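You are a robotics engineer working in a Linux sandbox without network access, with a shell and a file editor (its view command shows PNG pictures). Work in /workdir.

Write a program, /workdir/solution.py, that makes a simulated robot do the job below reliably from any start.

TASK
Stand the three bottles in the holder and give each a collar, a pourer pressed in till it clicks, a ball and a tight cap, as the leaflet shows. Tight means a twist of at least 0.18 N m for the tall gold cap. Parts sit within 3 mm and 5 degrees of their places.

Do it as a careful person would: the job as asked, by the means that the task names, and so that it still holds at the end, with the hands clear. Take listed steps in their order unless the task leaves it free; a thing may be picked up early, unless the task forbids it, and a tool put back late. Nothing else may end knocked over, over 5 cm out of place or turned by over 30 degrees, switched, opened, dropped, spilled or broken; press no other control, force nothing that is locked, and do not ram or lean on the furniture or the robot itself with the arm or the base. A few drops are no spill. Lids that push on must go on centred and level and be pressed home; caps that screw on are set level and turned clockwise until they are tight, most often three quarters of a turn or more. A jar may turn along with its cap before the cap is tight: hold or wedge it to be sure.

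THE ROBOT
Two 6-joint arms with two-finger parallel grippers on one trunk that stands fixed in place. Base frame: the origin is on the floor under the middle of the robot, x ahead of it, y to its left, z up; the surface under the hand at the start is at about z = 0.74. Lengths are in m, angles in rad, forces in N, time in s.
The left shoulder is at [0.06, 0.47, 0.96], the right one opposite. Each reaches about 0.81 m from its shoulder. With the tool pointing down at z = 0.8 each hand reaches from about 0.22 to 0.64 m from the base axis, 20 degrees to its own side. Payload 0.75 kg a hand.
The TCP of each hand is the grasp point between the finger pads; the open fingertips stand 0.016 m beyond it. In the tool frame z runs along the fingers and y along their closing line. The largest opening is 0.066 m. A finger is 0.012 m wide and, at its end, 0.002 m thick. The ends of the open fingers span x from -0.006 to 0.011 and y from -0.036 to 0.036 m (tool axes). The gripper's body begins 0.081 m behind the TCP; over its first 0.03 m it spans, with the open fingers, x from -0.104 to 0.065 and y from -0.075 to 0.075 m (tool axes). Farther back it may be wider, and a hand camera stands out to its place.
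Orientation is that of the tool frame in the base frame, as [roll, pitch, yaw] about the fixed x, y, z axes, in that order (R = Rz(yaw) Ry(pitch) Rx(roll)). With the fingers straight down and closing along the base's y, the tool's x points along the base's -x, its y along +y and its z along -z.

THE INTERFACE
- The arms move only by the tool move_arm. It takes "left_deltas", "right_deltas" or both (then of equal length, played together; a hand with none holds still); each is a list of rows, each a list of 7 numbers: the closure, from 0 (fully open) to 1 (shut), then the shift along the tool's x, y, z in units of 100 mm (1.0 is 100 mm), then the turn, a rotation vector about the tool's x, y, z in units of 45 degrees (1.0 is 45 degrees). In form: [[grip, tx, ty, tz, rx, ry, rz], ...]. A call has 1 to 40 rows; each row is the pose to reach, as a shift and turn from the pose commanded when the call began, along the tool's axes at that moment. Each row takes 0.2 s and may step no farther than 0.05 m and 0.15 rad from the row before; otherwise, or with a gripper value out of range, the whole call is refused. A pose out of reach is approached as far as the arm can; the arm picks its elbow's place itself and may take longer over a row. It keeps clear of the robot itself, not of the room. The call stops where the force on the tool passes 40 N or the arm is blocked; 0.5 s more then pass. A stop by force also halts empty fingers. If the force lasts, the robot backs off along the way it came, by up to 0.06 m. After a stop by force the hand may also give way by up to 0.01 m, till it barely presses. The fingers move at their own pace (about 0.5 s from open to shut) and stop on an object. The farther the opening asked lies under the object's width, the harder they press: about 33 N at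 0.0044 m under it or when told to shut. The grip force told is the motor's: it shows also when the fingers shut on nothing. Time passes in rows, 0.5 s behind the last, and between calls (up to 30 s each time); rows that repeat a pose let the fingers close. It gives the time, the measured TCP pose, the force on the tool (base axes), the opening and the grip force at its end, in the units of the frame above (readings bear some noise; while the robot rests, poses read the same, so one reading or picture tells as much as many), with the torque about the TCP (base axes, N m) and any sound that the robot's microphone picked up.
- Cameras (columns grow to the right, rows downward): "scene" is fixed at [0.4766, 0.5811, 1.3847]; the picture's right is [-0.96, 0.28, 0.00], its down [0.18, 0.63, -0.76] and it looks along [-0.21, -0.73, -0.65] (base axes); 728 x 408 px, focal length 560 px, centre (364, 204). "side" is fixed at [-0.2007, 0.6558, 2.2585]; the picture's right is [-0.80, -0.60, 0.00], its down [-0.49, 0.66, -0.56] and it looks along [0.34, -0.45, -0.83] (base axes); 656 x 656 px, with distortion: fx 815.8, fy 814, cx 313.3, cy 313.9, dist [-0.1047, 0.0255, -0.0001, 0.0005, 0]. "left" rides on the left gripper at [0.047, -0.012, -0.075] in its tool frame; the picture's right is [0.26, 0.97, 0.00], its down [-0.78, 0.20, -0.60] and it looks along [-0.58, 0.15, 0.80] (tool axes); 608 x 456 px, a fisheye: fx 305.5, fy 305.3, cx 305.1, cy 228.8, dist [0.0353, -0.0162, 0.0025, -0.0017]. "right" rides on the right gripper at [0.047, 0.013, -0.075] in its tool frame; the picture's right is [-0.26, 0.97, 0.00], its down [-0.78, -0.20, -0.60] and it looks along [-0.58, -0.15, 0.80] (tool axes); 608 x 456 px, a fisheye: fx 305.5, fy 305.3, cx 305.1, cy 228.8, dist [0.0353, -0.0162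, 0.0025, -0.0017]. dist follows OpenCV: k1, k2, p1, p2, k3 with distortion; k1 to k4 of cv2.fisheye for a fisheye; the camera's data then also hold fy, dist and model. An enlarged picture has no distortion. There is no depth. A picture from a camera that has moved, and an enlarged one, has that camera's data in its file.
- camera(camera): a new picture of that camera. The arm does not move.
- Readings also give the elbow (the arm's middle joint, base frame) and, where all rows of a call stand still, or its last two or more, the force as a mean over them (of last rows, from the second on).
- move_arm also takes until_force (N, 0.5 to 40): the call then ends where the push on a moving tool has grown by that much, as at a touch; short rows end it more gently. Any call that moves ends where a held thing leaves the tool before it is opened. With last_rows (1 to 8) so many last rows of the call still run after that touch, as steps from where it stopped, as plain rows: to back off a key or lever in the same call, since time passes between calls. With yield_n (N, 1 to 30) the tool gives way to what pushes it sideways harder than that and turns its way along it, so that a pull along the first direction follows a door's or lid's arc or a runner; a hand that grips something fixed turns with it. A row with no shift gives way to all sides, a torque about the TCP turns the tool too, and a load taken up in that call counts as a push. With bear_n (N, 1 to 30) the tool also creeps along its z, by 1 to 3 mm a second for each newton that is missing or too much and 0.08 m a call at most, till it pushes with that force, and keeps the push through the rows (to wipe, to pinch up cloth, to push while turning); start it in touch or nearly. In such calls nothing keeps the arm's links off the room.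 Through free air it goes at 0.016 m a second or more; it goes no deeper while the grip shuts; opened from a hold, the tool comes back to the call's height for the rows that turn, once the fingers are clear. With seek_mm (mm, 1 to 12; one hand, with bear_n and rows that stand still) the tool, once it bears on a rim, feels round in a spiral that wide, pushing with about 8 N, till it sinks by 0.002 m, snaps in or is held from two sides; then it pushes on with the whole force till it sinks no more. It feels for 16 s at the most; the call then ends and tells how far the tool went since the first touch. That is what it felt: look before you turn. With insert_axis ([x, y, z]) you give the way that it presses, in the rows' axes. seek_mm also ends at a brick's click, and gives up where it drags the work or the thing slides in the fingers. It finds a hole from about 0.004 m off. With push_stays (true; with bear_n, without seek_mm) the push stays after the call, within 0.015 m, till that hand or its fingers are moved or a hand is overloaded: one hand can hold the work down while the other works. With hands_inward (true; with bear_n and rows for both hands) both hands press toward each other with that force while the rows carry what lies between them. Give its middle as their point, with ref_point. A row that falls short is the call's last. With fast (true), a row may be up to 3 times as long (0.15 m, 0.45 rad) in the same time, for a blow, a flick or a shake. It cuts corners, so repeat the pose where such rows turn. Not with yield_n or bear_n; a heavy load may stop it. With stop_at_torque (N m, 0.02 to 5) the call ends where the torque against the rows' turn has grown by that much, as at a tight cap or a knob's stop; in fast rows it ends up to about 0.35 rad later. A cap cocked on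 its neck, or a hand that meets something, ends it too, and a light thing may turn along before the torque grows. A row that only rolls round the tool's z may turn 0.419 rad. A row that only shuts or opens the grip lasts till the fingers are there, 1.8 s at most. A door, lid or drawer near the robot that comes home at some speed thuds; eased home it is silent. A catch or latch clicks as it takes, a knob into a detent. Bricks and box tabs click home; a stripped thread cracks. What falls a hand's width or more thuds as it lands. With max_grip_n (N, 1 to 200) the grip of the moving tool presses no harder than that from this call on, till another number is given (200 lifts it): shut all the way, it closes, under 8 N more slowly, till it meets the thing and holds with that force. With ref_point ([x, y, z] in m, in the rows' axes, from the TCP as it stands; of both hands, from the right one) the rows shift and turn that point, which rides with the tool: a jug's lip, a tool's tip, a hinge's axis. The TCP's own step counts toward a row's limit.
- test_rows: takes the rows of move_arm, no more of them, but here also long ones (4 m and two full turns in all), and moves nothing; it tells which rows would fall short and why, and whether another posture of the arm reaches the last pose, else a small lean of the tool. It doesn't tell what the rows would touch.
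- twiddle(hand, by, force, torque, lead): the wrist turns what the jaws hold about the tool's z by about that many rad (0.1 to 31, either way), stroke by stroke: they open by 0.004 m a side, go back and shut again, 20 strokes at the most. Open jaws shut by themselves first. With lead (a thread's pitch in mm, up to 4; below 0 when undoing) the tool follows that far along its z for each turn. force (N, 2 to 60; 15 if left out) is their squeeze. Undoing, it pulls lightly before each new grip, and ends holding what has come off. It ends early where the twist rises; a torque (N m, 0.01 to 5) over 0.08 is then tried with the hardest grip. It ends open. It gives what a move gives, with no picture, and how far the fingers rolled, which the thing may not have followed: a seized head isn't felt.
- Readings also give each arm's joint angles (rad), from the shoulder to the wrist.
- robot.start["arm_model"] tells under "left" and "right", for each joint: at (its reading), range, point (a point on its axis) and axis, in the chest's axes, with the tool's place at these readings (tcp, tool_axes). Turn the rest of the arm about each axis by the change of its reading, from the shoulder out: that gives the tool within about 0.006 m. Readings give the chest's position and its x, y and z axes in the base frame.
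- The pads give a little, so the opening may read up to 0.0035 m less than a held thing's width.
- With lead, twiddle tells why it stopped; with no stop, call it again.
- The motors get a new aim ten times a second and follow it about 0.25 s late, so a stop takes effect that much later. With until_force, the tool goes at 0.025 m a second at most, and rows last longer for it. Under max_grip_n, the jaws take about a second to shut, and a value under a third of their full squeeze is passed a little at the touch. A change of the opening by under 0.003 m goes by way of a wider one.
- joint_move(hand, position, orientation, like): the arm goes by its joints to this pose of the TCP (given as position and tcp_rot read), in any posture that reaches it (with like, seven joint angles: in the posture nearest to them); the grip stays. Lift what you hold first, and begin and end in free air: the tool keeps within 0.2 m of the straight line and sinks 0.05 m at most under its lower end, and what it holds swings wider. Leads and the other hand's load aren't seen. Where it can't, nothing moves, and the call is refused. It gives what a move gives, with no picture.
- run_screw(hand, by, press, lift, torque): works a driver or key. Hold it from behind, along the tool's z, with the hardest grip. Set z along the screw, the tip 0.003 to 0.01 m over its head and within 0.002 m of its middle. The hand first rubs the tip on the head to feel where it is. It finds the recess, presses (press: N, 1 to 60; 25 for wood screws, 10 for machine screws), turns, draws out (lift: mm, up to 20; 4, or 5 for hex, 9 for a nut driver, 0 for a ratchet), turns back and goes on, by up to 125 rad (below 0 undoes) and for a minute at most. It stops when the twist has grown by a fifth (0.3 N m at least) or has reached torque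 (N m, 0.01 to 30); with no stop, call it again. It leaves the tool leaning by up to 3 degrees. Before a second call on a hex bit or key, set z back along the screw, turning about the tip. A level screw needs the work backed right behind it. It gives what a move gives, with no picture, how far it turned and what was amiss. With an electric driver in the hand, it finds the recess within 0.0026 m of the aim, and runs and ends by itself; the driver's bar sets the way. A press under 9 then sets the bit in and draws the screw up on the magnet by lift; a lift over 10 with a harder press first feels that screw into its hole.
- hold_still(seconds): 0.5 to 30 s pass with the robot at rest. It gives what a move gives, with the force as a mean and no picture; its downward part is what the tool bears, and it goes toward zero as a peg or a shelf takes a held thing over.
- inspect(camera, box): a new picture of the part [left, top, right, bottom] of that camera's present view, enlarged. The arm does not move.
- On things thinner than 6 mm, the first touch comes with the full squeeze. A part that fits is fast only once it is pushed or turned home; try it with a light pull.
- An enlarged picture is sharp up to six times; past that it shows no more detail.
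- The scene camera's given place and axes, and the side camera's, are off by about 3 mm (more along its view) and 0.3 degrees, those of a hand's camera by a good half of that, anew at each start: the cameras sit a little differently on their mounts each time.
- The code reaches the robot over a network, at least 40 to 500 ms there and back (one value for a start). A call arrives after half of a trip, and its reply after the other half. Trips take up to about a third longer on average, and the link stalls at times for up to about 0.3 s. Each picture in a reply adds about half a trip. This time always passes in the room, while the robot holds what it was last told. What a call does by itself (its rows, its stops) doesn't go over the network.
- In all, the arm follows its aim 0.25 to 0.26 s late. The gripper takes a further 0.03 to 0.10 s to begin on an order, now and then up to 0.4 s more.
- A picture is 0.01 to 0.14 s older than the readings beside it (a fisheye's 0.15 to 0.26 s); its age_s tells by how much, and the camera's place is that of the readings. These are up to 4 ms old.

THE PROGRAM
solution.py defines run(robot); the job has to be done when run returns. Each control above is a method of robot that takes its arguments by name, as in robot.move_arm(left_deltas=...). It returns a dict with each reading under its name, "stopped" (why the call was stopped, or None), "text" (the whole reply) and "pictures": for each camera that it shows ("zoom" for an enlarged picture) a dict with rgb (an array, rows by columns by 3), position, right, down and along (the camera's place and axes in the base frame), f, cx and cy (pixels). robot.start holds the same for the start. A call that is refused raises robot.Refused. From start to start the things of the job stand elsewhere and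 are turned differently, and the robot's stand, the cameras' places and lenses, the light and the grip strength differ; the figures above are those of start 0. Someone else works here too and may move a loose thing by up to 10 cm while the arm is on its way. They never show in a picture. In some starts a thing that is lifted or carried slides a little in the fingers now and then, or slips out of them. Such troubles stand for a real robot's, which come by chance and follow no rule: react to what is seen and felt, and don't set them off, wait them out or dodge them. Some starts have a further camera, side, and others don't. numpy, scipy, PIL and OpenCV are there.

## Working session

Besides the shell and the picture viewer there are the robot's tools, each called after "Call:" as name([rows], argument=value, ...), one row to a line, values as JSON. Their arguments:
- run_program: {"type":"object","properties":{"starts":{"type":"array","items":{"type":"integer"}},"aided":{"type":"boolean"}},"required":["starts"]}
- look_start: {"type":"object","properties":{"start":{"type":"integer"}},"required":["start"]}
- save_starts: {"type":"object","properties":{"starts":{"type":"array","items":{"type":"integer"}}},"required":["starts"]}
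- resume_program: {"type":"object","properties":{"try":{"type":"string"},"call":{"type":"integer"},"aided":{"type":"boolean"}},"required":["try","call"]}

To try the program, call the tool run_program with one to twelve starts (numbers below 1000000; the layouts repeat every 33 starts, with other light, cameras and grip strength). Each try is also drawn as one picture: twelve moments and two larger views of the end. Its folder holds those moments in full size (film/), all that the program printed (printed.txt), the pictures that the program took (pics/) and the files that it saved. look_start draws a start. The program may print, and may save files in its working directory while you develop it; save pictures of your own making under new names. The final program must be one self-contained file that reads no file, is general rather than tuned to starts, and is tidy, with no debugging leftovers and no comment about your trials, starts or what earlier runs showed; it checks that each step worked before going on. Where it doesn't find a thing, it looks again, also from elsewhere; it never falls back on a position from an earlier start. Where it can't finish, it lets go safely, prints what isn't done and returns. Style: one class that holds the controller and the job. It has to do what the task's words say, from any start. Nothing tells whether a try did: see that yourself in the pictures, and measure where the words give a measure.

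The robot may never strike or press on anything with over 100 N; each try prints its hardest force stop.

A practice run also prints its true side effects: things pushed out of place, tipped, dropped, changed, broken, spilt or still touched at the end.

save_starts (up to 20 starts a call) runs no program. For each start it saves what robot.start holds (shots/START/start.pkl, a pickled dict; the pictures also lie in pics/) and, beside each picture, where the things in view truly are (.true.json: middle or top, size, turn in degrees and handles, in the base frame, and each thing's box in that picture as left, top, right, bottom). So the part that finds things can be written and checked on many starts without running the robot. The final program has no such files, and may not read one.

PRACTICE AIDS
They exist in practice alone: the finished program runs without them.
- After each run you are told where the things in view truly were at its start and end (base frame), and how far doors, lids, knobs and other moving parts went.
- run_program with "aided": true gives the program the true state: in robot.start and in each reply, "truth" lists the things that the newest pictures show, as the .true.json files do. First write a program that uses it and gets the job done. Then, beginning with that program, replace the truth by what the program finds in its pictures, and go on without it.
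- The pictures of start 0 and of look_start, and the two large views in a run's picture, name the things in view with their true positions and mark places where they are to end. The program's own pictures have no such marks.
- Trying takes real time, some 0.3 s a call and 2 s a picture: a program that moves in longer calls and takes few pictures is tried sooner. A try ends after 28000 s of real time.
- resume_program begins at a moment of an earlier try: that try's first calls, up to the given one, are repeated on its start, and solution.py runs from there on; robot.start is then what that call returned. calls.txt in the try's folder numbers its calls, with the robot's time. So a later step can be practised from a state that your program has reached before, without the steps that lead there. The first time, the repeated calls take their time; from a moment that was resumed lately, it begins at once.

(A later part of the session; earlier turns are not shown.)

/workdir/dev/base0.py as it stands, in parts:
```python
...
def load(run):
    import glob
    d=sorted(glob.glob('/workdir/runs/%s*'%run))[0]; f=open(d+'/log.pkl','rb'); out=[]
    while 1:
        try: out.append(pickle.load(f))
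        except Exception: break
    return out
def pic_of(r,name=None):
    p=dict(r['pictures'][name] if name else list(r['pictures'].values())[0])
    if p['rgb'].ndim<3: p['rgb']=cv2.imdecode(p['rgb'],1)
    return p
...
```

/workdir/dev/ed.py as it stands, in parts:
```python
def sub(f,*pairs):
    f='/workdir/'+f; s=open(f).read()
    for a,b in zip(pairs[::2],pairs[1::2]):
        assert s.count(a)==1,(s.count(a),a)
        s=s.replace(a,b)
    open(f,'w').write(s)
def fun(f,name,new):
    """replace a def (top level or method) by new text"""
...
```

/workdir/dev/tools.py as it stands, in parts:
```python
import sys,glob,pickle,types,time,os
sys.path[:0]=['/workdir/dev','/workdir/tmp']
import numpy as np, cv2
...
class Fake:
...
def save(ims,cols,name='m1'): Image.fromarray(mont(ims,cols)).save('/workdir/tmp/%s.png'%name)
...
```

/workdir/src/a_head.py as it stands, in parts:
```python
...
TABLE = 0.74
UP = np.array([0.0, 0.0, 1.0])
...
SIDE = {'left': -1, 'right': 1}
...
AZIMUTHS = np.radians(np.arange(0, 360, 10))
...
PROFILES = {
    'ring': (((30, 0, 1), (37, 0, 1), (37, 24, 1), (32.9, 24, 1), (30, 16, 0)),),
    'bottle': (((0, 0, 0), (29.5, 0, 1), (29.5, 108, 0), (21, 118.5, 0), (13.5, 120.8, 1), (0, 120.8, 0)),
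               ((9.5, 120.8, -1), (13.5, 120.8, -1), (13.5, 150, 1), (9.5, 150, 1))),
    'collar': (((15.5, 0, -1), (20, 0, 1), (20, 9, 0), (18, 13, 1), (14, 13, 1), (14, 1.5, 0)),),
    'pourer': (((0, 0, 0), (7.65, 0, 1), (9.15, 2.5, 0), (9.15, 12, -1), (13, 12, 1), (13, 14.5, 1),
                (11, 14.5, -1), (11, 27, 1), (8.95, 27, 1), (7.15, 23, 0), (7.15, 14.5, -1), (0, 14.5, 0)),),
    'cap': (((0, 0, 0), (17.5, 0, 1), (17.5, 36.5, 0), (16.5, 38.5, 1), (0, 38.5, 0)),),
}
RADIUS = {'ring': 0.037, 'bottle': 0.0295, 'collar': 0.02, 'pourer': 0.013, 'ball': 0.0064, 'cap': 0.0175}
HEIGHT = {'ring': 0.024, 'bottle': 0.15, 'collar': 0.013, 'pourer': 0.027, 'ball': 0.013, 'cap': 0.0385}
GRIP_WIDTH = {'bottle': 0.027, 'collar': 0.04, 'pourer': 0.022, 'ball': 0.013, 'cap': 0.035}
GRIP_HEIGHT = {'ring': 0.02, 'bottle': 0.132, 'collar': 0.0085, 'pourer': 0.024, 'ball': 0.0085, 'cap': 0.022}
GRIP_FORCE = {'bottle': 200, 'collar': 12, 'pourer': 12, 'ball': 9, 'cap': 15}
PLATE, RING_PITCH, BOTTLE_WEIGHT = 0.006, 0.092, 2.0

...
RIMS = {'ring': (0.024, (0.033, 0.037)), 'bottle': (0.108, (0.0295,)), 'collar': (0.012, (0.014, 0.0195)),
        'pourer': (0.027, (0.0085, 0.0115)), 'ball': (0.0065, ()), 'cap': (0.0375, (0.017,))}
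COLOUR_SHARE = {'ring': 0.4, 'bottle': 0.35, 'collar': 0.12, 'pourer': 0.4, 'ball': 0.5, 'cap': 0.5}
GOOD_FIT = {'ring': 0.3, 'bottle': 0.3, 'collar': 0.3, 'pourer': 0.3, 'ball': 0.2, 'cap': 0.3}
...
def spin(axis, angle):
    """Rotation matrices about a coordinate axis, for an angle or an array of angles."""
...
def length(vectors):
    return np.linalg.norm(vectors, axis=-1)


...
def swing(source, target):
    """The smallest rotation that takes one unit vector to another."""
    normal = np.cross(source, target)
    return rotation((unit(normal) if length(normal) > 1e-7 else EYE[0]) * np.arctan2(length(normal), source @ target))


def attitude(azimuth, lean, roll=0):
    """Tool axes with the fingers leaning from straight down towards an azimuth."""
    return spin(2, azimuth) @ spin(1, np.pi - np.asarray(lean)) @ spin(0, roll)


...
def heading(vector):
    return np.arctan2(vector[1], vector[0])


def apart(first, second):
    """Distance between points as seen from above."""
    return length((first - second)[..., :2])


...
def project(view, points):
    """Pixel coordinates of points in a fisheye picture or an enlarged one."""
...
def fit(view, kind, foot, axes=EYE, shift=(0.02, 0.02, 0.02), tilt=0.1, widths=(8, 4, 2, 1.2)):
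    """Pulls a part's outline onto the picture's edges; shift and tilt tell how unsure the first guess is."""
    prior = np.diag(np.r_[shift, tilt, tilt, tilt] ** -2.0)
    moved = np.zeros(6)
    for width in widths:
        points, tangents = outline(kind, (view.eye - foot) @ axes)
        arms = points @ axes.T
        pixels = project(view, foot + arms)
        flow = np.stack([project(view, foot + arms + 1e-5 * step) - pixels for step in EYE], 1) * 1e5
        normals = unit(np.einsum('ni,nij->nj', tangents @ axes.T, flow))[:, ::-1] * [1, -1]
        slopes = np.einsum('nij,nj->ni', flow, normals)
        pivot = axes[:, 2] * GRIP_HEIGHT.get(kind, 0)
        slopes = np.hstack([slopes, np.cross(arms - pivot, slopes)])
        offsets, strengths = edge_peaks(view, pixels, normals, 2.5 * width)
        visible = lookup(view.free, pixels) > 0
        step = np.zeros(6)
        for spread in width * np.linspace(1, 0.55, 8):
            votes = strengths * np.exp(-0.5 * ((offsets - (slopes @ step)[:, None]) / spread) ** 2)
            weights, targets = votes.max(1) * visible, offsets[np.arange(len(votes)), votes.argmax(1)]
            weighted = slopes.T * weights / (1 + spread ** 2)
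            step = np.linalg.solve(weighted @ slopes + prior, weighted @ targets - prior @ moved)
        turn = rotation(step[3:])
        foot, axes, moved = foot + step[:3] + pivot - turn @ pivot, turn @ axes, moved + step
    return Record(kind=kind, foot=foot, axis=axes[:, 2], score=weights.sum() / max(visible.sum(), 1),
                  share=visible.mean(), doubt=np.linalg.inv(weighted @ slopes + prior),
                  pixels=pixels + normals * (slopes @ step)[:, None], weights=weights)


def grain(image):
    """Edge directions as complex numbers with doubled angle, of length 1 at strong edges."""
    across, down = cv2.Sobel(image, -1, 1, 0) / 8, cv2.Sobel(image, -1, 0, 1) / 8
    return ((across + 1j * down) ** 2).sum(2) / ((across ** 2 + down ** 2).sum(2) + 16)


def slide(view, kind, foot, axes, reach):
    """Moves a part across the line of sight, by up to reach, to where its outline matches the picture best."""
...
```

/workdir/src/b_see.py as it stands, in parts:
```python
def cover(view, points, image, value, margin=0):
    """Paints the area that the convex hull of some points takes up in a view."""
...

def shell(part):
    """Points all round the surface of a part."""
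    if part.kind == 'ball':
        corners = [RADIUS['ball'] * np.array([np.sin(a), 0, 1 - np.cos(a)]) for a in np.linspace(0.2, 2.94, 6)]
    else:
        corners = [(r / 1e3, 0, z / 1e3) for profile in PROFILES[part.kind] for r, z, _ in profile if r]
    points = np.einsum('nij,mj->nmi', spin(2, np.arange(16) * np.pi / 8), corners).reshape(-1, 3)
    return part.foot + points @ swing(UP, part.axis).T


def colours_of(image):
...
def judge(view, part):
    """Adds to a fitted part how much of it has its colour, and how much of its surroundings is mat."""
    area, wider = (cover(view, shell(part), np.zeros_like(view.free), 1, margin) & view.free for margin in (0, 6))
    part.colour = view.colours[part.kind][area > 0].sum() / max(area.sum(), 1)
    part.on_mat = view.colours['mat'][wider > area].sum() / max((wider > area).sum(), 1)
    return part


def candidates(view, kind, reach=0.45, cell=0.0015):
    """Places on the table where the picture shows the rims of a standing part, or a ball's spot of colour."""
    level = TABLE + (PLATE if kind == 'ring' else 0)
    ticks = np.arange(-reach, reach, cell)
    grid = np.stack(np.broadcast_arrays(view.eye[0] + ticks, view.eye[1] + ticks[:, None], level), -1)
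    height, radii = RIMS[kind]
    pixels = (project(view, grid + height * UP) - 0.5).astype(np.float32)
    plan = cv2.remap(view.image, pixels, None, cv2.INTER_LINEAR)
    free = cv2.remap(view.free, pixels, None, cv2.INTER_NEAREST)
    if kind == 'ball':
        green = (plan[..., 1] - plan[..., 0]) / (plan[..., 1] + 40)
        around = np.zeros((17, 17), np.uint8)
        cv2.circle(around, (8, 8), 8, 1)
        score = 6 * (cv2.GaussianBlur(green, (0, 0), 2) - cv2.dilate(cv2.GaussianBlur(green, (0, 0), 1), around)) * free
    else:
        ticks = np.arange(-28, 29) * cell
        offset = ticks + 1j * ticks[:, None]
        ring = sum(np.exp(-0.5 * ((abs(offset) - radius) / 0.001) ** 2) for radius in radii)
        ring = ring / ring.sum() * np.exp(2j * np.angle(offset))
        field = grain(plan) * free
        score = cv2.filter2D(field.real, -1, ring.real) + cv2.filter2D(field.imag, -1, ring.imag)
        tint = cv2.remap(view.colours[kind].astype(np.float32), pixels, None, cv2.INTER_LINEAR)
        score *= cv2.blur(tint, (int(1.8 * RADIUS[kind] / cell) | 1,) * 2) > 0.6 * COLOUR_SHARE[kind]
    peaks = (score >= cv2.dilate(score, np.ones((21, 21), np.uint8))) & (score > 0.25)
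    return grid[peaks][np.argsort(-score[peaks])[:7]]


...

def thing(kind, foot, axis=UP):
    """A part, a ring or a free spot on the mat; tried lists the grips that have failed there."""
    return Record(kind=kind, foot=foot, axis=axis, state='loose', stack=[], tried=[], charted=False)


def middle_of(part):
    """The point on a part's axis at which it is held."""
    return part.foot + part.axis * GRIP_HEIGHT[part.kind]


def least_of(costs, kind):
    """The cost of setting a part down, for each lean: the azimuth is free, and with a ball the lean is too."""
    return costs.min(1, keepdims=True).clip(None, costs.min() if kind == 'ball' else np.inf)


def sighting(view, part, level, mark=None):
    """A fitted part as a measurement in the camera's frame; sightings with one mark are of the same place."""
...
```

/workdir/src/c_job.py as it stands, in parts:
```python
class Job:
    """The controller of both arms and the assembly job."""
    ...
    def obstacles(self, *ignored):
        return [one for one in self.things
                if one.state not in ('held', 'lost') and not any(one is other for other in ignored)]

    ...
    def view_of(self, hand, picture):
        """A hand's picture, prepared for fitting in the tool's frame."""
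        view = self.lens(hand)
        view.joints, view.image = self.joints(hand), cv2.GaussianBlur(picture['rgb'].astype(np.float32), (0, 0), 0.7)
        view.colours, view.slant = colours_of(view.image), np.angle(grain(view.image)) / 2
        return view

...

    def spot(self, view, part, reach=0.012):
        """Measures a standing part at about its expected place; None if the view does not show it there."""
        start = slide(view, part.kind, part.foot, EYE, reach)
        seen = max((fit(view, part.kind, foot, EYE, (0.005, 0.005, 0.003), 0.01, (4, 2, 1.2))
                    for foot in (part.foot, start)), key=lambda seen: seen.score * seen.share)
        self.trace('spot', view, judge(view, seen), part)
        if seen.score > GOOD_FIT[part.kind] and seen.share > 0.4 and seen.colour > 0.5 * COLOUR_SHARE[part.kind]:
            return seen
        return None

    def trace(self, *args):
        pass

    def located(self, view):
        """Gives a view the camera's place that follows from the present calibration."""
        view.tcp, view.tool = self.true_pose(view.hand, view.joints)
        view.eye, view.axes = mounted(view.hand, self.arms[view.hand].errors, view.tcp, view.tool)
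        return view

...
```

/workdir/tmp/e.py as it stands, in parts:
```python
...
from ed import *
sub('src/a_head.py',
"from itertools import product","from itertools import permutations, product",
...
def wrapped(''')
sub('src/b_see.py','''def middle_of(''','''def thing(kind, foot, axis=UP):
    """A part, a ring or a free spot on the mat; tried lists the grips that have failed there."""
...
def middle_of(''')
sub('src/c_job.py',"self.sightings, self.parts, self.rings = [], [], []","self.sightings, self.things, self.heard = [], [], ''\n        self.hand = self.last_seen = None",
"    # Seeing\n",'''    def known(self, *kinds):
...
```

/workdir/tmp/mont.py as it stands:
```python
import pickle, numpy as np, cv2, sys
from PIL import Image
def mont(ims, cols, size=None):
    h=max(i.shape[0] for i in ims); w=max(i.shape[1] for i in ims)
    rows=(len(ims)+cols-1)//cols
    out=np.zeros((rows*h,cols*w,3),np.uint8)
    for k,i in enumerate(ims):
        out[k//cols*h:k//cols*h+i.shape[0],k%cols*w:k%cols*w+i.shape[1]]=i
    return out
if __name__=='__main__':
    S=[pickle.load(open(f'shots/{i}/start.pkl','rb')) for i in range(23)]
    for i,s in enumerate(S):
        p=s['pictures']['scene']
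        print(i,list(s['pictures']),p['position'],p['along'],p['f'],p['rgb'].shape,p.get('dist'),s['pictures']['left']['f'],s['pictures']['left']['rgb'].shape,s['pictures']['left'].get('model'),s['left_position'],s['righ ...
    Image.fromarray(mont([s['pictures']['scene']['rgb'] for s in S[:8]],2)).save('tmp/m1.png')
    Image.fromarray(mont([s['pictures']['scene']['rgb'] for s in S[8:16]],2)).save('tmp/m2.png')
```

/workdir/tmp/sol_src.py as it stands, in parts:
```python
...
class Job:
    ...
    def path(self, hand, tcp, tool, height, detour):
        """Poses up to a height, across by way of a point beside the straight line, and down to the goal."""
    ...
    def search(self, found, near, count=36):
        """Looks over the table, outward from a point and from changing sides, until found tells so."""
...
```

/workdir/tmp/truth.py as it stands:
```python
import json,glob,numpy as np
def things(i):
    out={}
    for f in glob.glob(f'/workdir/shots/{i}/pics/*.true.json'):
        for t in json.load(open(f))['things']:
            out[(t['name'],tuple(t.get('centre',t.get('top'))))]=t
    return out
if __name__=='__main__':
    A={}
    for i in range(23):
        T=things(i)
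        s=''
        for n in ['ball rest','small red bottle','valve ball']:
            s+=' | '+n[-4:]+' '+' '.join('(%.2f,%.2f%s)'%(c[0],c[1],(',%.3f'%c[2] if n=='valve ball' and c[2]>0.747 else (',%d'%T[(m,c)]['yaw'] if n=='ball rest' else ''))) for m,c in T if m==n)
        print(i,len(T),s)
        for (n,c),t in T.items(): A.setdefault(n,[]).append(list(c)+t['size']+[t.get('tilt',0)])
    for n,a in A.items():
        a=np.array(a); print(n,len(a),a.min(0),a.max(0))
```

```bash
cd /workdir; for s in 0 2 7 9; do echo == $s; grep -E "DROPPED|CLOSE" runs/026_start$s/trace.txt | sed -e "s/'name': '[a-z ]*', //" -e "s/'box'.*\]//" | python -c "
import sys,re
for l in sys.stdin:
    if 'DROPPED' in l:
        c=re.search(r\"'centre': (\[[^\]]*\])\",l).group(1); t=re.search(r\"'tilt': ([-0-9.]+)\",l); y=re.search(r\"'yaw': ([-0-9.]+)\",l)
        print('\n',l.split()[0],l.split()[3],c,t and t.group(1),y and y.group(1),end=' ')
    else: print(l.split()[0],end=' ')
"; echo; done; grep -m1 DROPPED runs/026_start0/trace.txt; cat dev/base0.py | head -30
```

```text
== 0

 37 cap [0.39, -0.286, 0.758] 90 82.0 41 44 47 
 63 cap [0.561, -0.378, 0.758] 90 141.0 67 70 73 
 91 cap [0.389, -0.281, 0.757] 90 79.0 95 98 101 
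 117 collar [0.395, -0.496, 0.746] 0 -143.0 
 132 collar [0.433, -0.353, 0.746] 0 31.0 
 147 collar [0.325, -0.237, 0.747] 180 9.0 151 154 157 
 176 pourer [0.404, -0.21, 0.753] 68 3.0 180 183 186 
 202 pourer [0.552, -0.306, 0.753] 180 139.0 206 209 212 
 229 pourer [0.171, -0.034, 0.753] 180 -131.0 
 245 ball [0.505, 0.032, 0.746] 2 130.0 
 262 ball [0.541, -0.107, 0.746] 8 -101.0 
 280 bottle [0.509, 0.172, 0.815] 0 -25.0 
== 2

 35 cap [0.413, -0.028, 0.759] 0 -46.0 
 55 cap [0.25, -0.112, 0.757] 90 12.0 59 62 65 
 81 collar [0.355, -0.506, 0.746] 0 46.0 
 96 collar [0.512, -0.277, 0.746] 0 165.0 
 111 collar [0.253, -0.566, 0.746] 0 101.0 
 126 pourer [0.539, -0.435, 0.753] 180 125.0 130 133 136 
 152 pourer [0.386, -0.374, 0.753] 0 45.0 
 168 pourer [0.539, -0.435, 0.753] 180 125.0 172 175 178 
 194 ball [0.372, -0.231, 0.746] 7 -38.0 
 209 ball [0.451, -0.12, 0.746] 16 -169.0 
 223 ball [0.431, -0.417, 0.746] 4 -155.0 
 238 bottle [0.21, -0.09, 0.769] 90 -15.0 
 255 bottle [0.315, 0.02, 0.77] 90 31.0 259 262 265 
== 7

 35 cap [0.541, -0.222, 0.759] 0 -106.0 
 49 cap [0.541, -0.222, 0.759] 0 -106.0 
 65 cap [0.221, -0.404, 0.758] 90 -11.0 69 
 85 collar [0.434, -0.14, 0.759] 90 64.0 89 92 95 
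 110 collar [0.257, -0.102, 0.747] 180 16.0 114 117 
 134 collar [0.506, -0.593, 0.746] 0 -109.0 
 148 pourer [0.401, -0.293, 0.753] 68 68.0 152 155 158 
 173 pourer [0.401, -0.293, 0.753] 68 68.0 177 180 183 
 201 pourer [0.459, -0.2, 0.753] 68 -121.0 205 208 211 
 228 ball [0.293, 0.08, 0.746] 26 -103.0 
 250 ball [0.446, 0.025, 0.746] 64 -113.0 
 264 bottle [0.478, 0.228, 0.815] 0 170.0 
== 9

 35 cap [0.573, -0.252, 0.759] 180 -7.0 39 42 45 
 60 cap [0.539, -0.214, 0.758] 90 97.0 64 67 70 
 87 cap [0.196, 0.043, 0.765] 118 -91.0 
 103 collar [0.284, -0.312, 0.746] 0 -163.0 
 118 collar [0.31, -0.245, 0.746] 0 66.0 
 135 collar [0.507, -0.36, 0.746] 0 159.0 
 152 pourer [0.484, 0.042, 0.753] 0 -79.0 
 168 pourer [0.359, -0.438, 0.753] 68 -174.0 172 175 178 
 195 pourer [0.359, -0.438, 0.753] 68 -174.0 199 202 205 
 222 ball [0.304, 0.16, 0.746] 23 -60.0 
 238 ball [0.399, -0.316, 0.746] 2 -152.0 
 256 ball [0.58, -0.367, 0.746] 4 19.0 
 272 bottle [0.226, -0.046, 0.769] 90 167.0 276 
 291 bottle [0.499, 0.083, 0.815] 0 -175.0 
37 86/144 DROPPED cap {'name': 'tall gold cap', 'centre': [0.39, -0.286, 0.758], 'size': [0.035, 0.035, 0.039], 'yaw': 82.0, 'tilt': 90, 'foot_top_z': [0.733, 0.782]}
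import numpy as np, pickle, os, sys, time, cv2
from scipy.spatial.transform import Rotation as Rot
np.set_printoptions(precision=4,suppress=True,linewidth=200)
DOWN=np.diag([-1.,1,-1])
def rz(a): return Rot.from_rotvec([0,0,a]).as_matrix()
def ry(a): return Rot.from_rotvec([0,a,0]).as_matrix()
def rx(a): return Rot.from_rotvec([a,0,0]).as_matrix()
class Logged:
    def __init__(s,robot):
        s._r=robot; s.start=robot.start; s.Refused=robot.Refused; s._f=open('log.pkl','wb'); s.n=0
        s._dump('start',{},robot.start)
    def _dump(s,name,kw,r):
        r=dict(r); r['pictures']={c:{a:(b if a!='rgb' else cv2.imencode('.png',b,[cv2.IMWRITE_PNG_COMPRESSION,1])[1]) for a,b in p.items()} for c,p in r.get('pictures',{}).items()}
        pickle.dump((s.n,name,kw,r),s._f); s._f.flush()
    def note(s,**kw):
        pickle.dump((s.n,'note',kw,{}),s._f); s._f.flush()
    def __getattr__(s,name):
        def call(**kw):
            r=getattr(s._r,name)(**kw); s.n+=1; s._dump(name,kw,r); return r
        return call
def project(p,X):
    R=np.array([p['right'],p['down'],p['along']]); c=(np.atleast_2d(X)-p['position'])@R.T
    f=p['f']; fy=p.get('fy',f)
    if p.get('model')=='fisheye':
        r=np.hypot(c[:,0],c[:,1])+1e-12; t=np.arctan2(r,c[:,2]); k=p['dist']
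        s=t*(1+k[0]*t**2+k[1]*t**4+k[2]*t**6+k[3]*t**8)/r; x,y=c[:,0]*s,c[:,1]*s
    else:
        x,y=c[:,0]/c[:,2],c[:,1]/c[:,2]
        if 'dist' in p:
            k1,k2,p1,p2,k3=p['dist']; r2=x*x+y*y; s=1+k1*r2+k2*r2**2+k3*r2**3
```

```bash
cd /workdir; cat > tmp/pics.py <<'E'
import sys; sys.path.insert(0,'/workdir/dev')
from tools import *
ims=[]; cache={}
cols=int(sys.argv[1])
for a in sys.argv[2:]:
    run,ns=a.split(':')
    if run not in cache: cache[run]={n:r for n,name,kw,r in load('/workdir/runs/%s'%run) }
    L=cache[run]
    for n in ns.split(','):
        n=int(n)
        while not any(c in L[n].get('pictures',{}) for c in('left','right')): n-=1
        im=pic_of(L[n])['rgb'].copy(); cv2.putText(im,'%s:%d'%(run,n),(3,12),0,.4,(255,255,0)); ims.append(im)
save(ims,cols)
E
sed -n 30,94p dev/base0.py | grep -A8 -E "def load|def pic_of"; rm -f tmp/m1.png; python tmp/pics.py 3 026_start0:41,151,180,206 026_start7:89 026_start9:39,42 026_start2:259,257
```

```text
def load(run):
    import glob
    d=sorted(glob.glob('/workdir/runs/%s*'%run))[0]; f=open(d+'/log.pkl','rb'); out=[]
    while 1:
        try: out.append(pickle.load(f))
        except Exception: break
    return out
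def pic_of(r,name=None):
    p=dict(r['pictures'][name] if name else list(r['pictures'].values())[0])
    if p['rgb'].ndim<3: p['rgb']=cv2.imdecode(p['rgb'],1)
    return p
class Base:
    def __init__(s,robot):
        s.robot=Logged(robot); s.r=robot.start; s.cams=dict(robot.start['pictures'])
        s.cmd={h:s.pose(h) for h in('left','right')}; s.grip={'left':0,'right':0}
        s.mount={}Traceback (most recent call last):
  File "/workdir/tmp/pics.py", line 7, in <module>
    if run not in cache: cache[run]={n:r for n,name,kw,r in load('/workdir/runs/%s'%run) }
                                                            ~~~~^^^^^^^^^^^^^^^^^^^^^^^^
  File "/workdir/dev/base0.py", line 49, in load
    d=sorted(glob.glob('/workdir/runs/%s*'%run))[0]; f=open(d+'/log.pkl','rb'); out=[]
      ~~~~~~~~~~~~~~~~~~~~~~~~~~~~~~~~~~~~~~~~~~^^^
IndexError: list index out of range
```

```bash
cd /workdir; sed -i "s#load('/workdir/runs/%s'%run)#load(run+'/')#" tmp/pics.py; python tmp/pics.py 3 026_start0:41,151,180,206 026_start7:89 026_start9:39,42 026_start2:259,257; ls tmp/m1.png
```

```text
Traceback (most recent call last):
  File "/workdir/tmp/pics.py", line 7, in <module>
    if run not in cache: cache[run]={n:r for n,name,kw,r in load(run+'/') }
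                                                            ~~~~^^^^^^^^^
  File "/workdir/dev/base0.py", line 49, in load
    d=sorted(glob.glob('/workdir/runs/%s*'%run))[0]; f=open(d+'/log.pkl','rb'); out=[]
                                                       ~~~~^^^^^^^^^^^^^^^^^^^
NotADirectoryError: [Errno 20] Not a directory: '/workdir/runs/026_start0/calls.txt/log.pkl'
ls: cannot access 'tmp/m1.png': No such file or directory
```

```bash
cd /workdir; sed -i "s#load(run+'/')#load(run)#" tmp/pics.py; python tmp/pics.py 3 026_start0:41,151,180,206 026_start7:89 026_start9:39,42 026_start2:259,257; ls tmp/m1.png
```

```text
tmp/m1.png
```

View /workdir/tmp/m1.png

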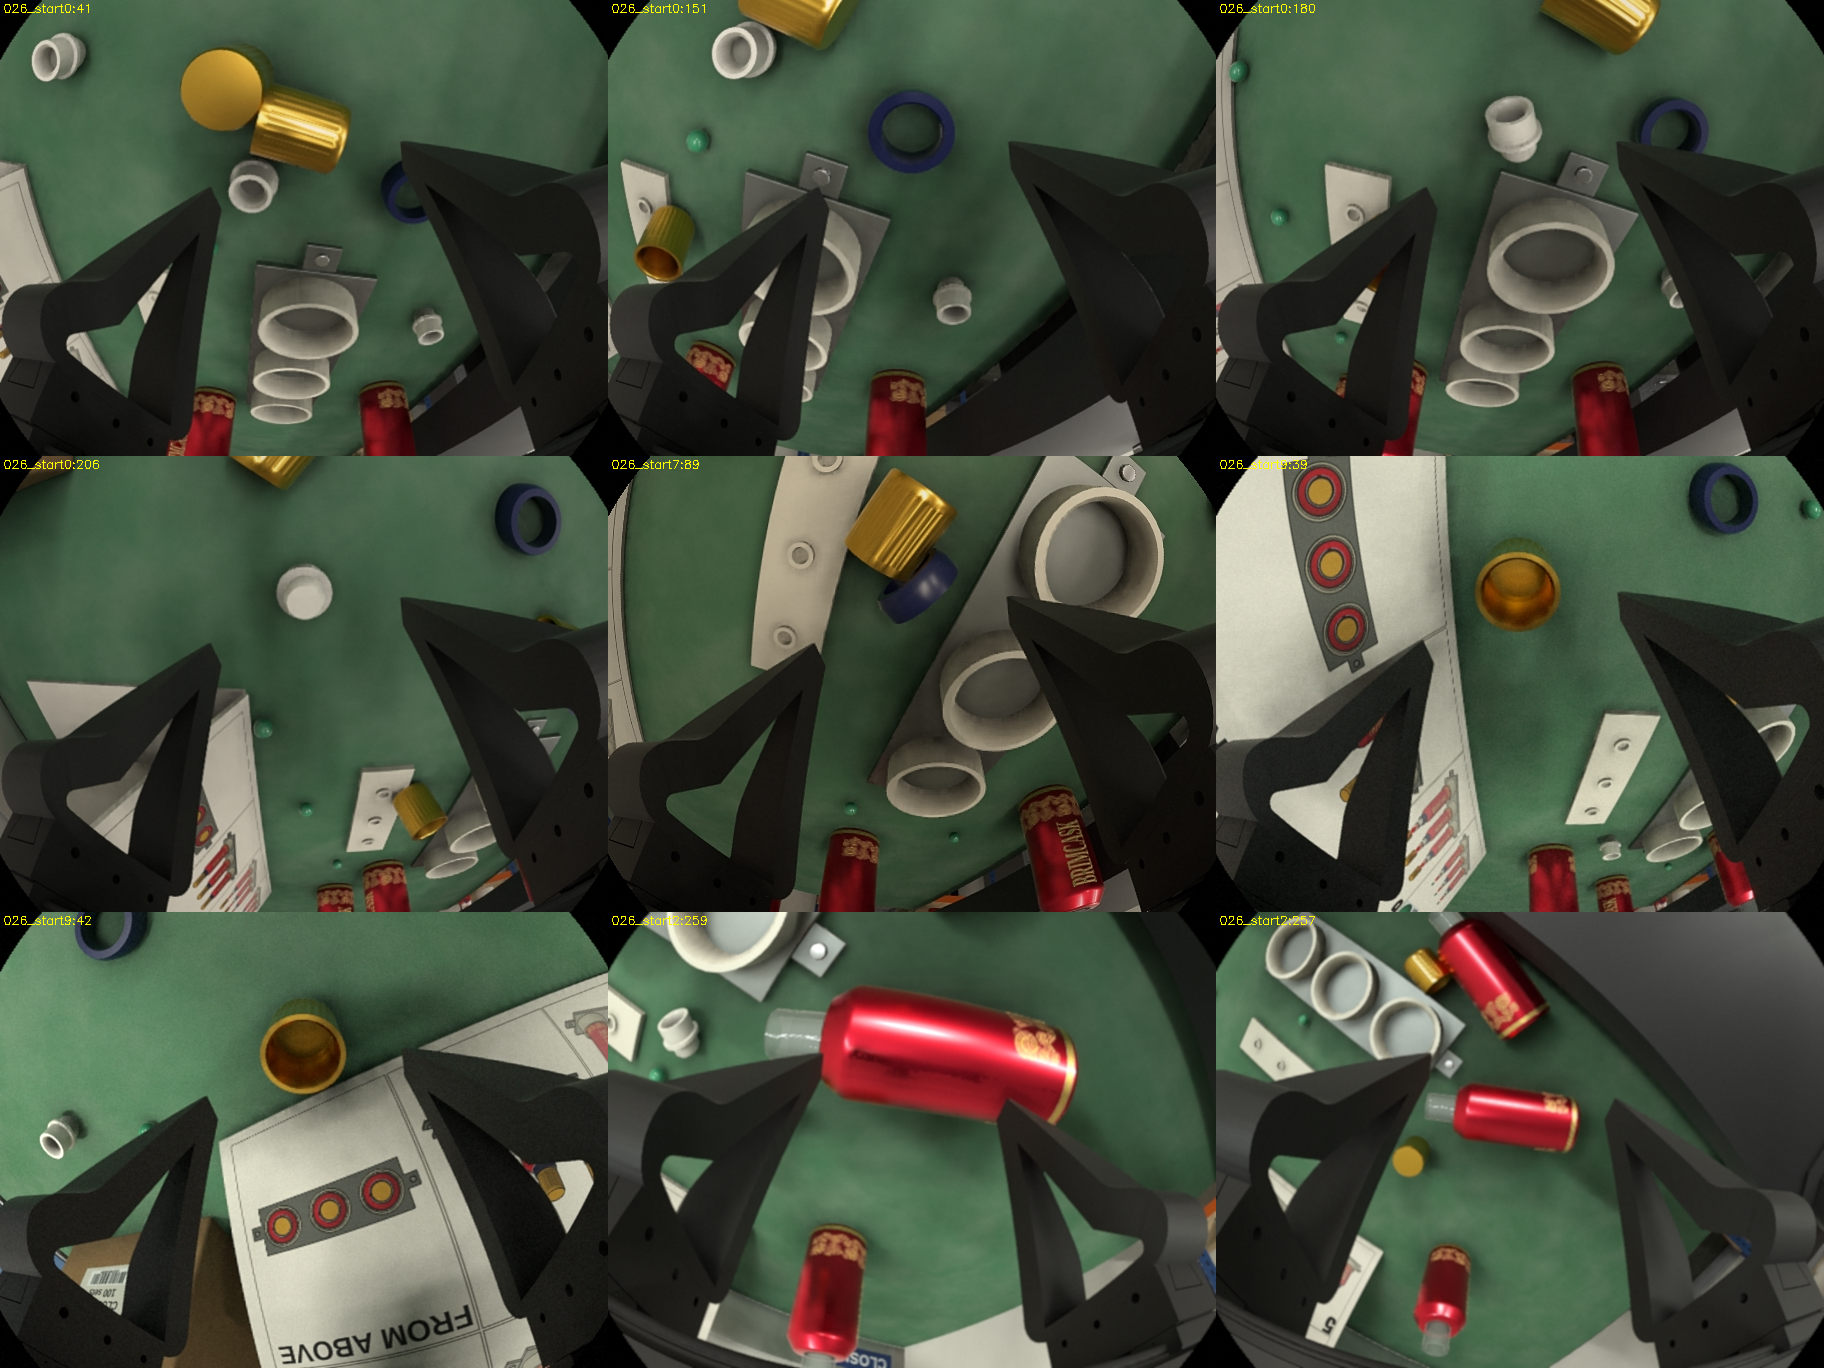

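```bash
cd /workdir; mkdir -p bak && cp -r src bak/src_026; cat > tmp/e1.py <<'E'
import sys; sys.path.insert(0,'/workdir/dev')
from ed import *
sub('src/a_head.py',
"""    'cap': (((0, 0, 0), (17.5, 0, 1), (17.5, 36.5, 0), (16.5, 38.5, 1), (0, 38.5, 0)),),""",
"""    'cap': (((14.3, 0, 1), (17.5, 0, 1), (17.5, 36.5, 0), (16.5, 38.5, 1), (0, 38.5, 0), (0, 35, 0), (14.3, 35, -1)),),""",
"np.diag(np.r_[shift, tilt, tilt, tilt] ** -2.0)","np.diag(np.r_[shift, np.ones(3) * tilt] ** -2.0)",
"PLATE, RING_PITCH,","LYING_TILT = {'bottle': np.pi / 2, 'collar': np.pi / 2, 'pourer': np.radians(68), 'cap': np.pi / 2}\nPLATE, RING_PITCH,")
fun('src/b_see.py','shell','''
def shell(part):
    """Points all round the surface of a part, in sixteen sections."""
    if part.kind == 'ball':
        corners = [RADIUS['ball'] * np.array([np.sin(a), 0, 1 - np.cos(a)]) for a in np.linspace(0.2, 2.94, 6)]
    else:
        corners = [(r / 1e3, 0, z / 1e3) for profile in PROFILES[part.kind] for r, z, _ in profile]
    points = np.einsum('nij,mj->nmi', spin(2, np.arange(16) * np.pi / 8), corners).reshape(-1, 3)
    return part.foot + points @ swing(UP, part.axis).T
''')
fun('src/b_see.py','candidates','''
def candidates(view, kind, fallen=False, reach=0.45, cell=0.0015):
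    """Places on the table where the picture shows a standing part's rims, or the colour of a ball or fallen part."""
    level = TABLE + (PLATE if kind == 'ring' else 0)
    ticks = np.arange(-reach, reach, cell)
    grid = np.stack(np.broadcast_arrays(view.eye[0] + ticks, view.eye[1] + ticks[:, None], level), -1)
    height, radii = RIMS[kind]
    pixels = (project(view, grid + (RADIUS[kind] if fallen else height) * UP) - 0.5).astype(np.float32)
    plan, tint, free = (cv2.remap(layer.astype(np.float32), pixels, None, cv2.INTER_LINEAR)
                        for layer in (view.image, view.colours[kind], view.free))
    if kind == 'ball':
        green = (plan[..., 1] - plan[..., 0]) / (plan[..., 1] + 40)
        around = cv2.circle(np.zeros((17, 17), np.uint8), (8, 8), 8, 1)
        score = 6 * (cv2.GaussianBlur(green, (0, 0), 2) - cv2.dilate(cv2.GaussianBlur(green, (0, 0), 1), around)) * free
    elif fallen:
        inner, outer = (cv2.GaussianBlur(tint * free, (0, 0), share * RADIUS[kind] / cell) for share in (0.8, 1.8))
        score = 0.6 * (inner - outer) / COLOUR_SHARE[kind]
    else:
        ticks = np.arange(-28, 29) * cell
        offset = ticks + 1j * ticks[:, None]
        ring = sum(np.exp(-0.5 * ((abs(offset) - radius) / 0.001) ** 2) for radius in radii)
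        ring = ring / ring.sum() * np.exp(2j * np.angle(offset))
        field = grain(plan) * free
        score = cv2.filter2D(field.real, -1, ring.real) + cv2.filter2D(field.imag, -1, ring.imag)
        score *= cv2.blur(tint, (int(1.8 * RADIUS[kind] / cell) | 1,) * 2) > 0.6 * COLOUR_SHARE[kind]
    peaks = (score >= cv2.dilate(score, np.ones((21, 21), np.uint8))) & (score > 0.25)
    return grid[peaks][np.argsort(-score[peaks])[:7]]
''')
fun('src/b_see.py','thing','''
def thing(kind, foot, axis=UP):
    """A part or a ring; a fallen part is held by its widest middle, and tried lists the grips that have failed."""
    hold, width = (GRIP_HEIGHT[kind], GRIP_WIDTH.get(kind)) if axis[2] > 0.9 else (HEIGHT[kind] / 2, 2 * RADIUS[kind])
    return Record(kind=kind, foot=foot, axis=axis, hold=hold, width=width, state='loose', stack=[], tried=[],
                  charted=False)


def rested(kind, point, step):
    """A part at a point of the table in all the ways it can rest: standing, on its head, and lying every step."""
    axes = [UP, -UP, *attitude(AZIMUTHS[::step], np.pi - LYING_TILT[kind])[..., 2]]
    parts = [thing(kind, point - HEIGHT[kind] / 2 * axis, axis) for axis in axes]
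    for part in parts:
        part.foot[2] += TABLE - shell(part)[:, 2].min()
    return parts
''')
fun('src/c_job.py','spot','''
    def spot(self, view, part, reach=0.012):
        """Measures a part at about its expected place; None if the view does not show it there."""
        view, axes = Record(**{**vars(view), 'free': view.free.copy()}), swing(UP, part.axis)
        for other in self.obstacles():
            sections = shell(other).reshape(16, -1, 3)
            for piece in np.hstack([sections, np.roll(sections, 1, 0)]) if apart(other.foot, part.foot) > 0.015 else ():
                if apart(piece.mean(0), view.eye) < apart(middle_of(part), view.eye):
                    cover(view, piece, view.free, 0)
        start = slide(view, part.kind, part.foot, axes, reach)
        seen = judge(view, max((fit(view, part.kind, foot, axes, (0.005, 0.005, 0.003), (0.01, 0.01, 0.2), (4, 2, 1.2))
                                for foot in (part.foot, start)), key=lambda seen: seen.score * seen.share))
        self.trace('spot', view, seen, part)
        if seen.score > GOOD_FIT[part.kind] and seen.share > 0.35 and seen.colour > 0.5 * COLOUR_SHARE[part.kind]:
            return seen
        return None
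''')
E
python tmp/e1.py; cat > tmp/fall.py <<'E'
import sys; sys.path.insert(0,'/workdir/dev')
from tools import *
import re
run=sys.argv[1]; L=load(run); job=Job(Fake(L)); st=pickle.load(open('/workdir/runs/%s/end.pkl'%run,'rb'))
for h in SIDE: job.arms[h].errors=st['arms'][h].errors
D={n:(name,kw,r) for n,name,kw,r in L}; out=[]
for l in open('/workdir/runs/%s/trace.txt'%run):
    if 'DROPPED' in l or 'CLOSE' in l:
        n=int(l.split()[0]); kind=l.split()[3]
        if 'DROPPED' in l: t=eval(l[l.index('{'):]); ns=[n-1]+([n+2] if t['tilt']>20 else [])
        else: ns=[n]
        if kind=='ball': continue
        for n in ns:
            name,kw,r=D[n]
            if name!='camera' or kw['camera']=='scene': continue
            job.reply=D[n-1][2]; v=job.located(job.view_of(kw['camera'],pic_of(r))); c=np.array(t['centre'])
            t0=time.time(); C=candidates(v,kind,True); i=apart(C,c).argmin() if len(C) else None
            p=C[i] if i is not None and apart(C[i],c)<.04 else c
            R=[(job.spot(v,g,.6*RADIUS[kind]),g) for g in rested(kind,p,3)]
            sc=np.array([s.score if s else 0 for s,g in R]); b=2+sc[2:].argmax(); s=R[b][0]
            opp=max([x.score for x,g in R[2:] if x and s and x.axis[:2]@s.axis[:2]<0],default=0)
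            best=R[sc.argmax()][0]
            print(n,kind,'tilt',t['tilt'],'d %.2f'%length(v.eye-c),'cand %s/%d %.0f'%(i,len(C),1e3*apart(p,c) if p is not c else -1),'up %.2f inv %.2f lie %.2f opp %.2f'%(sc[0],sc[1],sc[b],opp),'az',s and round(np.degrees(heading(s.axis))),
                  best and 'err %.0f share %.2f col %.2f mat %.2f'%(1e3*length(best.foot+best.axis*HEIGHT[kind]/2-c),best.share,best.colour,best.on_mat),'%.1fs'%(time.time()-t0),flush=True)
E
export OMP_NUM_THREADS=1; (python tmp/fall.py 026_start0 > tmp/f0.txt 2>&1; python tmp/fall.py 026_start2 > tmp/f2.txt 2>&1) & (python tmp/fall.py 026_start7 > tmp/f7.txt 2>&1; python tmp/fall.py 026_start9 > tmp/f9.txt 2>&1); wait; cat tmp/f0.txt tmp/f2.txt | sed -e 's/0\.\([0-9][0-9]\)/\1/g'
```

```text
36 cap tilt 90 d 35 cand 1/3 33 up 72 inv 42 lie 35 opp 35 az -159 err 40 share 1.00 col 95 mat 76 0.6s
39 cap tilt 90 d 31 cand 1/5 8 up 00 inv 00 lie 59 opp 57 az 174 err 3 share 1.00 col 97 mat 69 0.5s
41 cap tilt 90 d 15 cand 0/3 37 up 69 inv 35 lie 00 opp 00 az None err 41 share 1.00 col 94 mat 75 0.5s
44 cap tilt 90 d 15 cand 0/7 10 up 00 inv 00 lie 74 opp 48 az 172 err 2 share 1.00 col 95 mat 54 0.5s
47 cap tilt 90 d 15 cand 0/2 4 up 00 inv 00 lie 67 opp 59 az 171 err 3 share 1.00 col 99 mat 48 0.5s
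62 cap tilt 90 d 32 cand 0/7 4 up 00 inv 00 lie 55 opp 49 az -129 err 4 share 1.00 col 97 mat 91 0.5s
65 cap tilt 90 d 31 cand 1/5 4 up 34 inv 00 lie 60 opp 49 az -129 err 6 share 1.00 col 99 mat 91 0.5s
67 cap tilt 90 d 15 cand 0/4 4 up 00 inv 00 lie 61 opp 56 az -129 err 3 share 1.00 col 98 mat 91 0.5s
70 cap tilt 90 d 15 cand 0/5 4 up 00 inv 00 lie 74 opp 73 az 51 err 3 share 1.00 col 98 mat 89 0.5s
73 cap tilt 90 d 15 cand 0/2 3 up 00 inv 00 lie 69 opp 46 az 51 err 2 share 1.00 col 88 mat 81 0.5s
90 cap tilt 90 d 31 cand 1/4 4 up 00 inv 00 lie 63 opp 60 az 169 err 3 share 1.00 col 93 mat 82 0.5s
93 cap tilt 90 d 32 cand 1/6 3 up 00 inv 00 lie 51 opp 50 az -10 err 4 share 1.00 col 93 mat 82 0.5s
95 cap tilt 90 d 15 cand 0/2 3 up 00 inv 00 lie 73 opp 69 az 170 err 4 share 1.00 col 96 mat 79 0.5s
98 cap tilt 90 d 15 cand 1/6 7 up 00 inv 00 lie 73 opp 48 az 170 err 3 share 1.00 col 94 mat 76 0.5s
101 cap tilt 90 d 15 cand 0/2 2 up 00 inv 00 lie 62 opp 61 az 170 err 3 share 1.00 col 98 mat 73 0.5s
116 collar tilt 0 d 33 cand 2/7 -1 up 75 inv 64 lie 00 opp 00 az None err 2 share 1.00 col 48 mat 1.00 0.5s
131 collar tilt 0 d 33 cand 6/7 3 up 73 inv 61 lie 31 opp 00 az 151 err 3 share 1.00 col 51 mat 1.00 0.5s
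146 collar tilt 180 d 33 cand 3/7 2 up 44 inv 62 lie 00 opp 00 az None err 3 share 1.00 col 56 mat 99 0.5s
149 collar tilt 180 d 33 cand 0/2 3 up 52 inv 63 lie 00 opp 00 az None err 3 share 1.00 col 52 mat 98 0.5s
151 collar tilt 180 d 15 cand 0/2 4 up 49 inv 69 lie 00 opp 00 az None err 3 share 1.00 col 55 mat 92 0.5s
154 collar tilt 180 d 15 cand 1/2 3 up 47 inv 60 lie 00 opp 00 az None err 3 share 1.00 col 58 mat 86 0.5s
157 collar tilt 180 d 15 cand 2/3 7 up 38 inv 68 lie 00 opp 00 az None err 3 share 1.00 col 41 mat 73 0.5s
175 pourer tilt 68 d 32 cand 5/7 -1 up 00 inv 00 lie 54 opp 00 az -62 err 3 share 1.00 col 99 mat 1.00 0.6s
178 pourer tilt 68 d 32 cand 4/7 -1 up 00 inv 00 lie 51 opp 00 az -61 err 3 share 1.00 col 1.00 mat 1.00 0.7s
180 pourer tilt 68 d 15 cand 2/7 2 up 00 inv 32 lie 67 opp 00 az -61 err 3 share 1.00 col 98 mat 1.00 0.6s
183 pourer tilt 68 d 15 cand 5/7 3 up 00 inv 00 lie 68 opp 00 az -61 err 3 share 1.00 col 94 mat 1.00 0.6s
186 pourer tilt 68 d 15 cand 0/7 -1 up 00 inv 00 lie 63 opp 00 az -61 err 3 share 1.00 col 93 mat 86 0.6s
201 pourer tilt 180 d 33 cand 0/7 3 up 52 inv 65 lie 00 opp 00 az None err 4 share 1.00 col 1.00 mat 1.00 0.7s
204 pourer tilt 180 d 32 cand 0/7 3 up 52 inv 68 lie 00 opp 00 az None err 4 share 1.00 col 1.00 mat 1.00 0.6s
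206 pourer tilt 180 d 15 cand 1/7 5 up 39 inv 66 lie 00 opp 00 az None err 4 share 1.00 col 1.00 mat 1.00 0.6s
209 pourer tilt 180 d 15 cand 1/7 3 up 39 inv 68 lie 00 opp 00 az None err 4 share 1.00 col 98 mat 1.00 0.6s
212 pourer tilt 180 d 15 cand 1/7 2 up 36 inv 70 lie 00 opp 00 az None err 4 share 1.00 col 96 mat 85 0.6s
228 pourer tilt 180 d 36 cand 4/7 -1 up 00 inv 00 lie 00 opp 00 az None None 0.6s
231 pourer tilt 180 d 34 cand 4/7 -1 up 00 inv 00 lie 33 opp 00 az -179 err 15 share 1.00 col 36 mat 59 0.6s
279 bottle tilt 0 d 28 cand 2/4 15 up 00 inv 40 lie 00 opp 00 az None err 8 share 64 col 68 mat 49 0.6s
34 cap tilt 0 d 32 cand 0/3 9 up 76 inv 47 lie 00 opp 00 az None err 5 share 1.00 col 94 mat 93 0.5s
54 cap tilt 90 d 43 cand 0/3 -1 up 00 inv 00 lie 00 opp 00 az None None 0.5s
57 cap tilt 90 d 31 cand 0/3 10 up 00 inv 00 lie 59 opp 49 az -80 err 7 share 1.00 col 95 mat 56 0.5s
59 cap tilt 90 d 15 cand 0/2 10 up 00 inv 00 lie 67 opp 43 az -79 err 6 share 1.00 col 93 mat 51 0.5s
62 cap tilt 90 d 15 cand 0/3 8 up 00 inv 00 lie 75 opp 73 az -78 err 6 share 1.00 col 98 mat 40 0.5s
65 cap tilt 90 d 15 cand 0/1 4 up 00 inv 00 lie 63 opp 60 az 101 err 6 share 1.00 col 98 mat 44 0.5s
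80 collar tilt 0 d 33 cand 4/6 7 up 77 inv 60 lie 00 opp 00 az None err 2 share 1.00 col 50 mat 1.00 0.5s
95 collar tilt 0 d 33 cand 2/3 6 up 77 inv 59 lie 00 opp 00 az None err 2 share 1.00 col 43 mat 1.00 0.5s
110 collar tilt 0 d 32 cand 2/5 -1 up 79 inv 71 lie 00 opp 00 az None err 5 share 1.00 col 08 mat 1.00 0.5s
125 pourer tilt 180 d 33 cand 2/7 1 up 50 inv 69 lie 32 opp 00 az -157 err 2 share 1.00 col 1.00 mat 1.00 0.6s
128 pourer tilt 180 d 32 cand 0/7 1 up 53 inv 73 lie 30 opp 00 az -95 err 1 share 1.00 col 1.00 mat 1.00 0.6s
130 pourer tilt 180 d 15 cand 1/7 1 up 38 inv 64 lie 00 opp 00 az None err 2 share 1.00 col 1.00 mat 1.00 0.6s
133 pourer tilt 180 d 15 cand 0/7 1 up 43 inv 69 lie 00 opp 00 az None err 2 share 1.00 col 99 mat 1.00 0.6s
136 pourer tilt 180 d 15 cand 2/7 1 up 38 inv 69 lie 32 opp 00 az 48 err 3 share 1.00 col 99 mat 1.00 0.7s
151 pourer tilt 0 d 34 cand 2/7 6 up 74 inv 65 lie 34 opp 00 az 177 err 3 share 1.00 col 1.00 mat 1.00 0.6s
167 pourer tilt 180 d 39 cand 0/7 1 up 39 inv 68 lie 40 opp 00 az 162 err 1 share 1.00 col 1.00 mat 1.00 0.6s
170 pourer tilt 180 d 32 cand 2/7 1 up 53 inv 68 lie 00 opp 00 az None err 1 share 1.00 col 1.00 mat 1.00 0.6s
172 pourer tilt 180 d 15 cand 2/7 1 up 41 inv 67 lie 00 opp 00 az None err 2 share 1.00 col 1.00 mat 1.00 0.7s
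175 pourer tilt 180 d 15 cand 1/7 1 up 41 inv 69 lie 00 opp 00 az None err 2 share 1.00 col 1.00 mat 1.00 0.6s
178 pourer tilt 180 d 15 cand 2/7 1 up 38 inv 70 lie 00 opp 00 az None err 3 share 1.00 col 98 mat 99 0.6s
237 bottle tilt 90 d 30 cand 0/4 3 up 00 inv 00 lie 00 opp 00 az None None 0.6s
240 bottle tilt 90 d 31 cand 0/2 7 up 00 inv 00 lie 32 opp 00 az 0 err 14 share 1.00 col 49 mat 06 0.6s
254 bottle tilt 90 d 35 cand 0/2 11 up 00 inv 00 lie 49 opp 00 az -60 err 6 share 1.00 col 72 mat 67 0.6s
257 bottle tilt 90 d 31 cand 2/3 15 up 00 inv 00 lie 54 opp 00 az -59 err 9 share 1.00 col 72 mat 76 0.6s
259 bottle tilt 90 d 16 cand 0/3 15 up 00 inv 00 lie 63 opp 30 az -59 err 7 share 78 col 77 mat 62 0.6s
262 bottle tilt 90 d 15 cand 0/1 6 up 00 inv 00 lie 51 opp 37 az -59 err 7 share 85 col 84 mat 48 0.6s
265 bottle tilt 90 d 15 cand 0/2 8 up 00 inv 00 lie 64 opp 50 az -60 err 6 share 80 col 75 mat 61 0.6s
```

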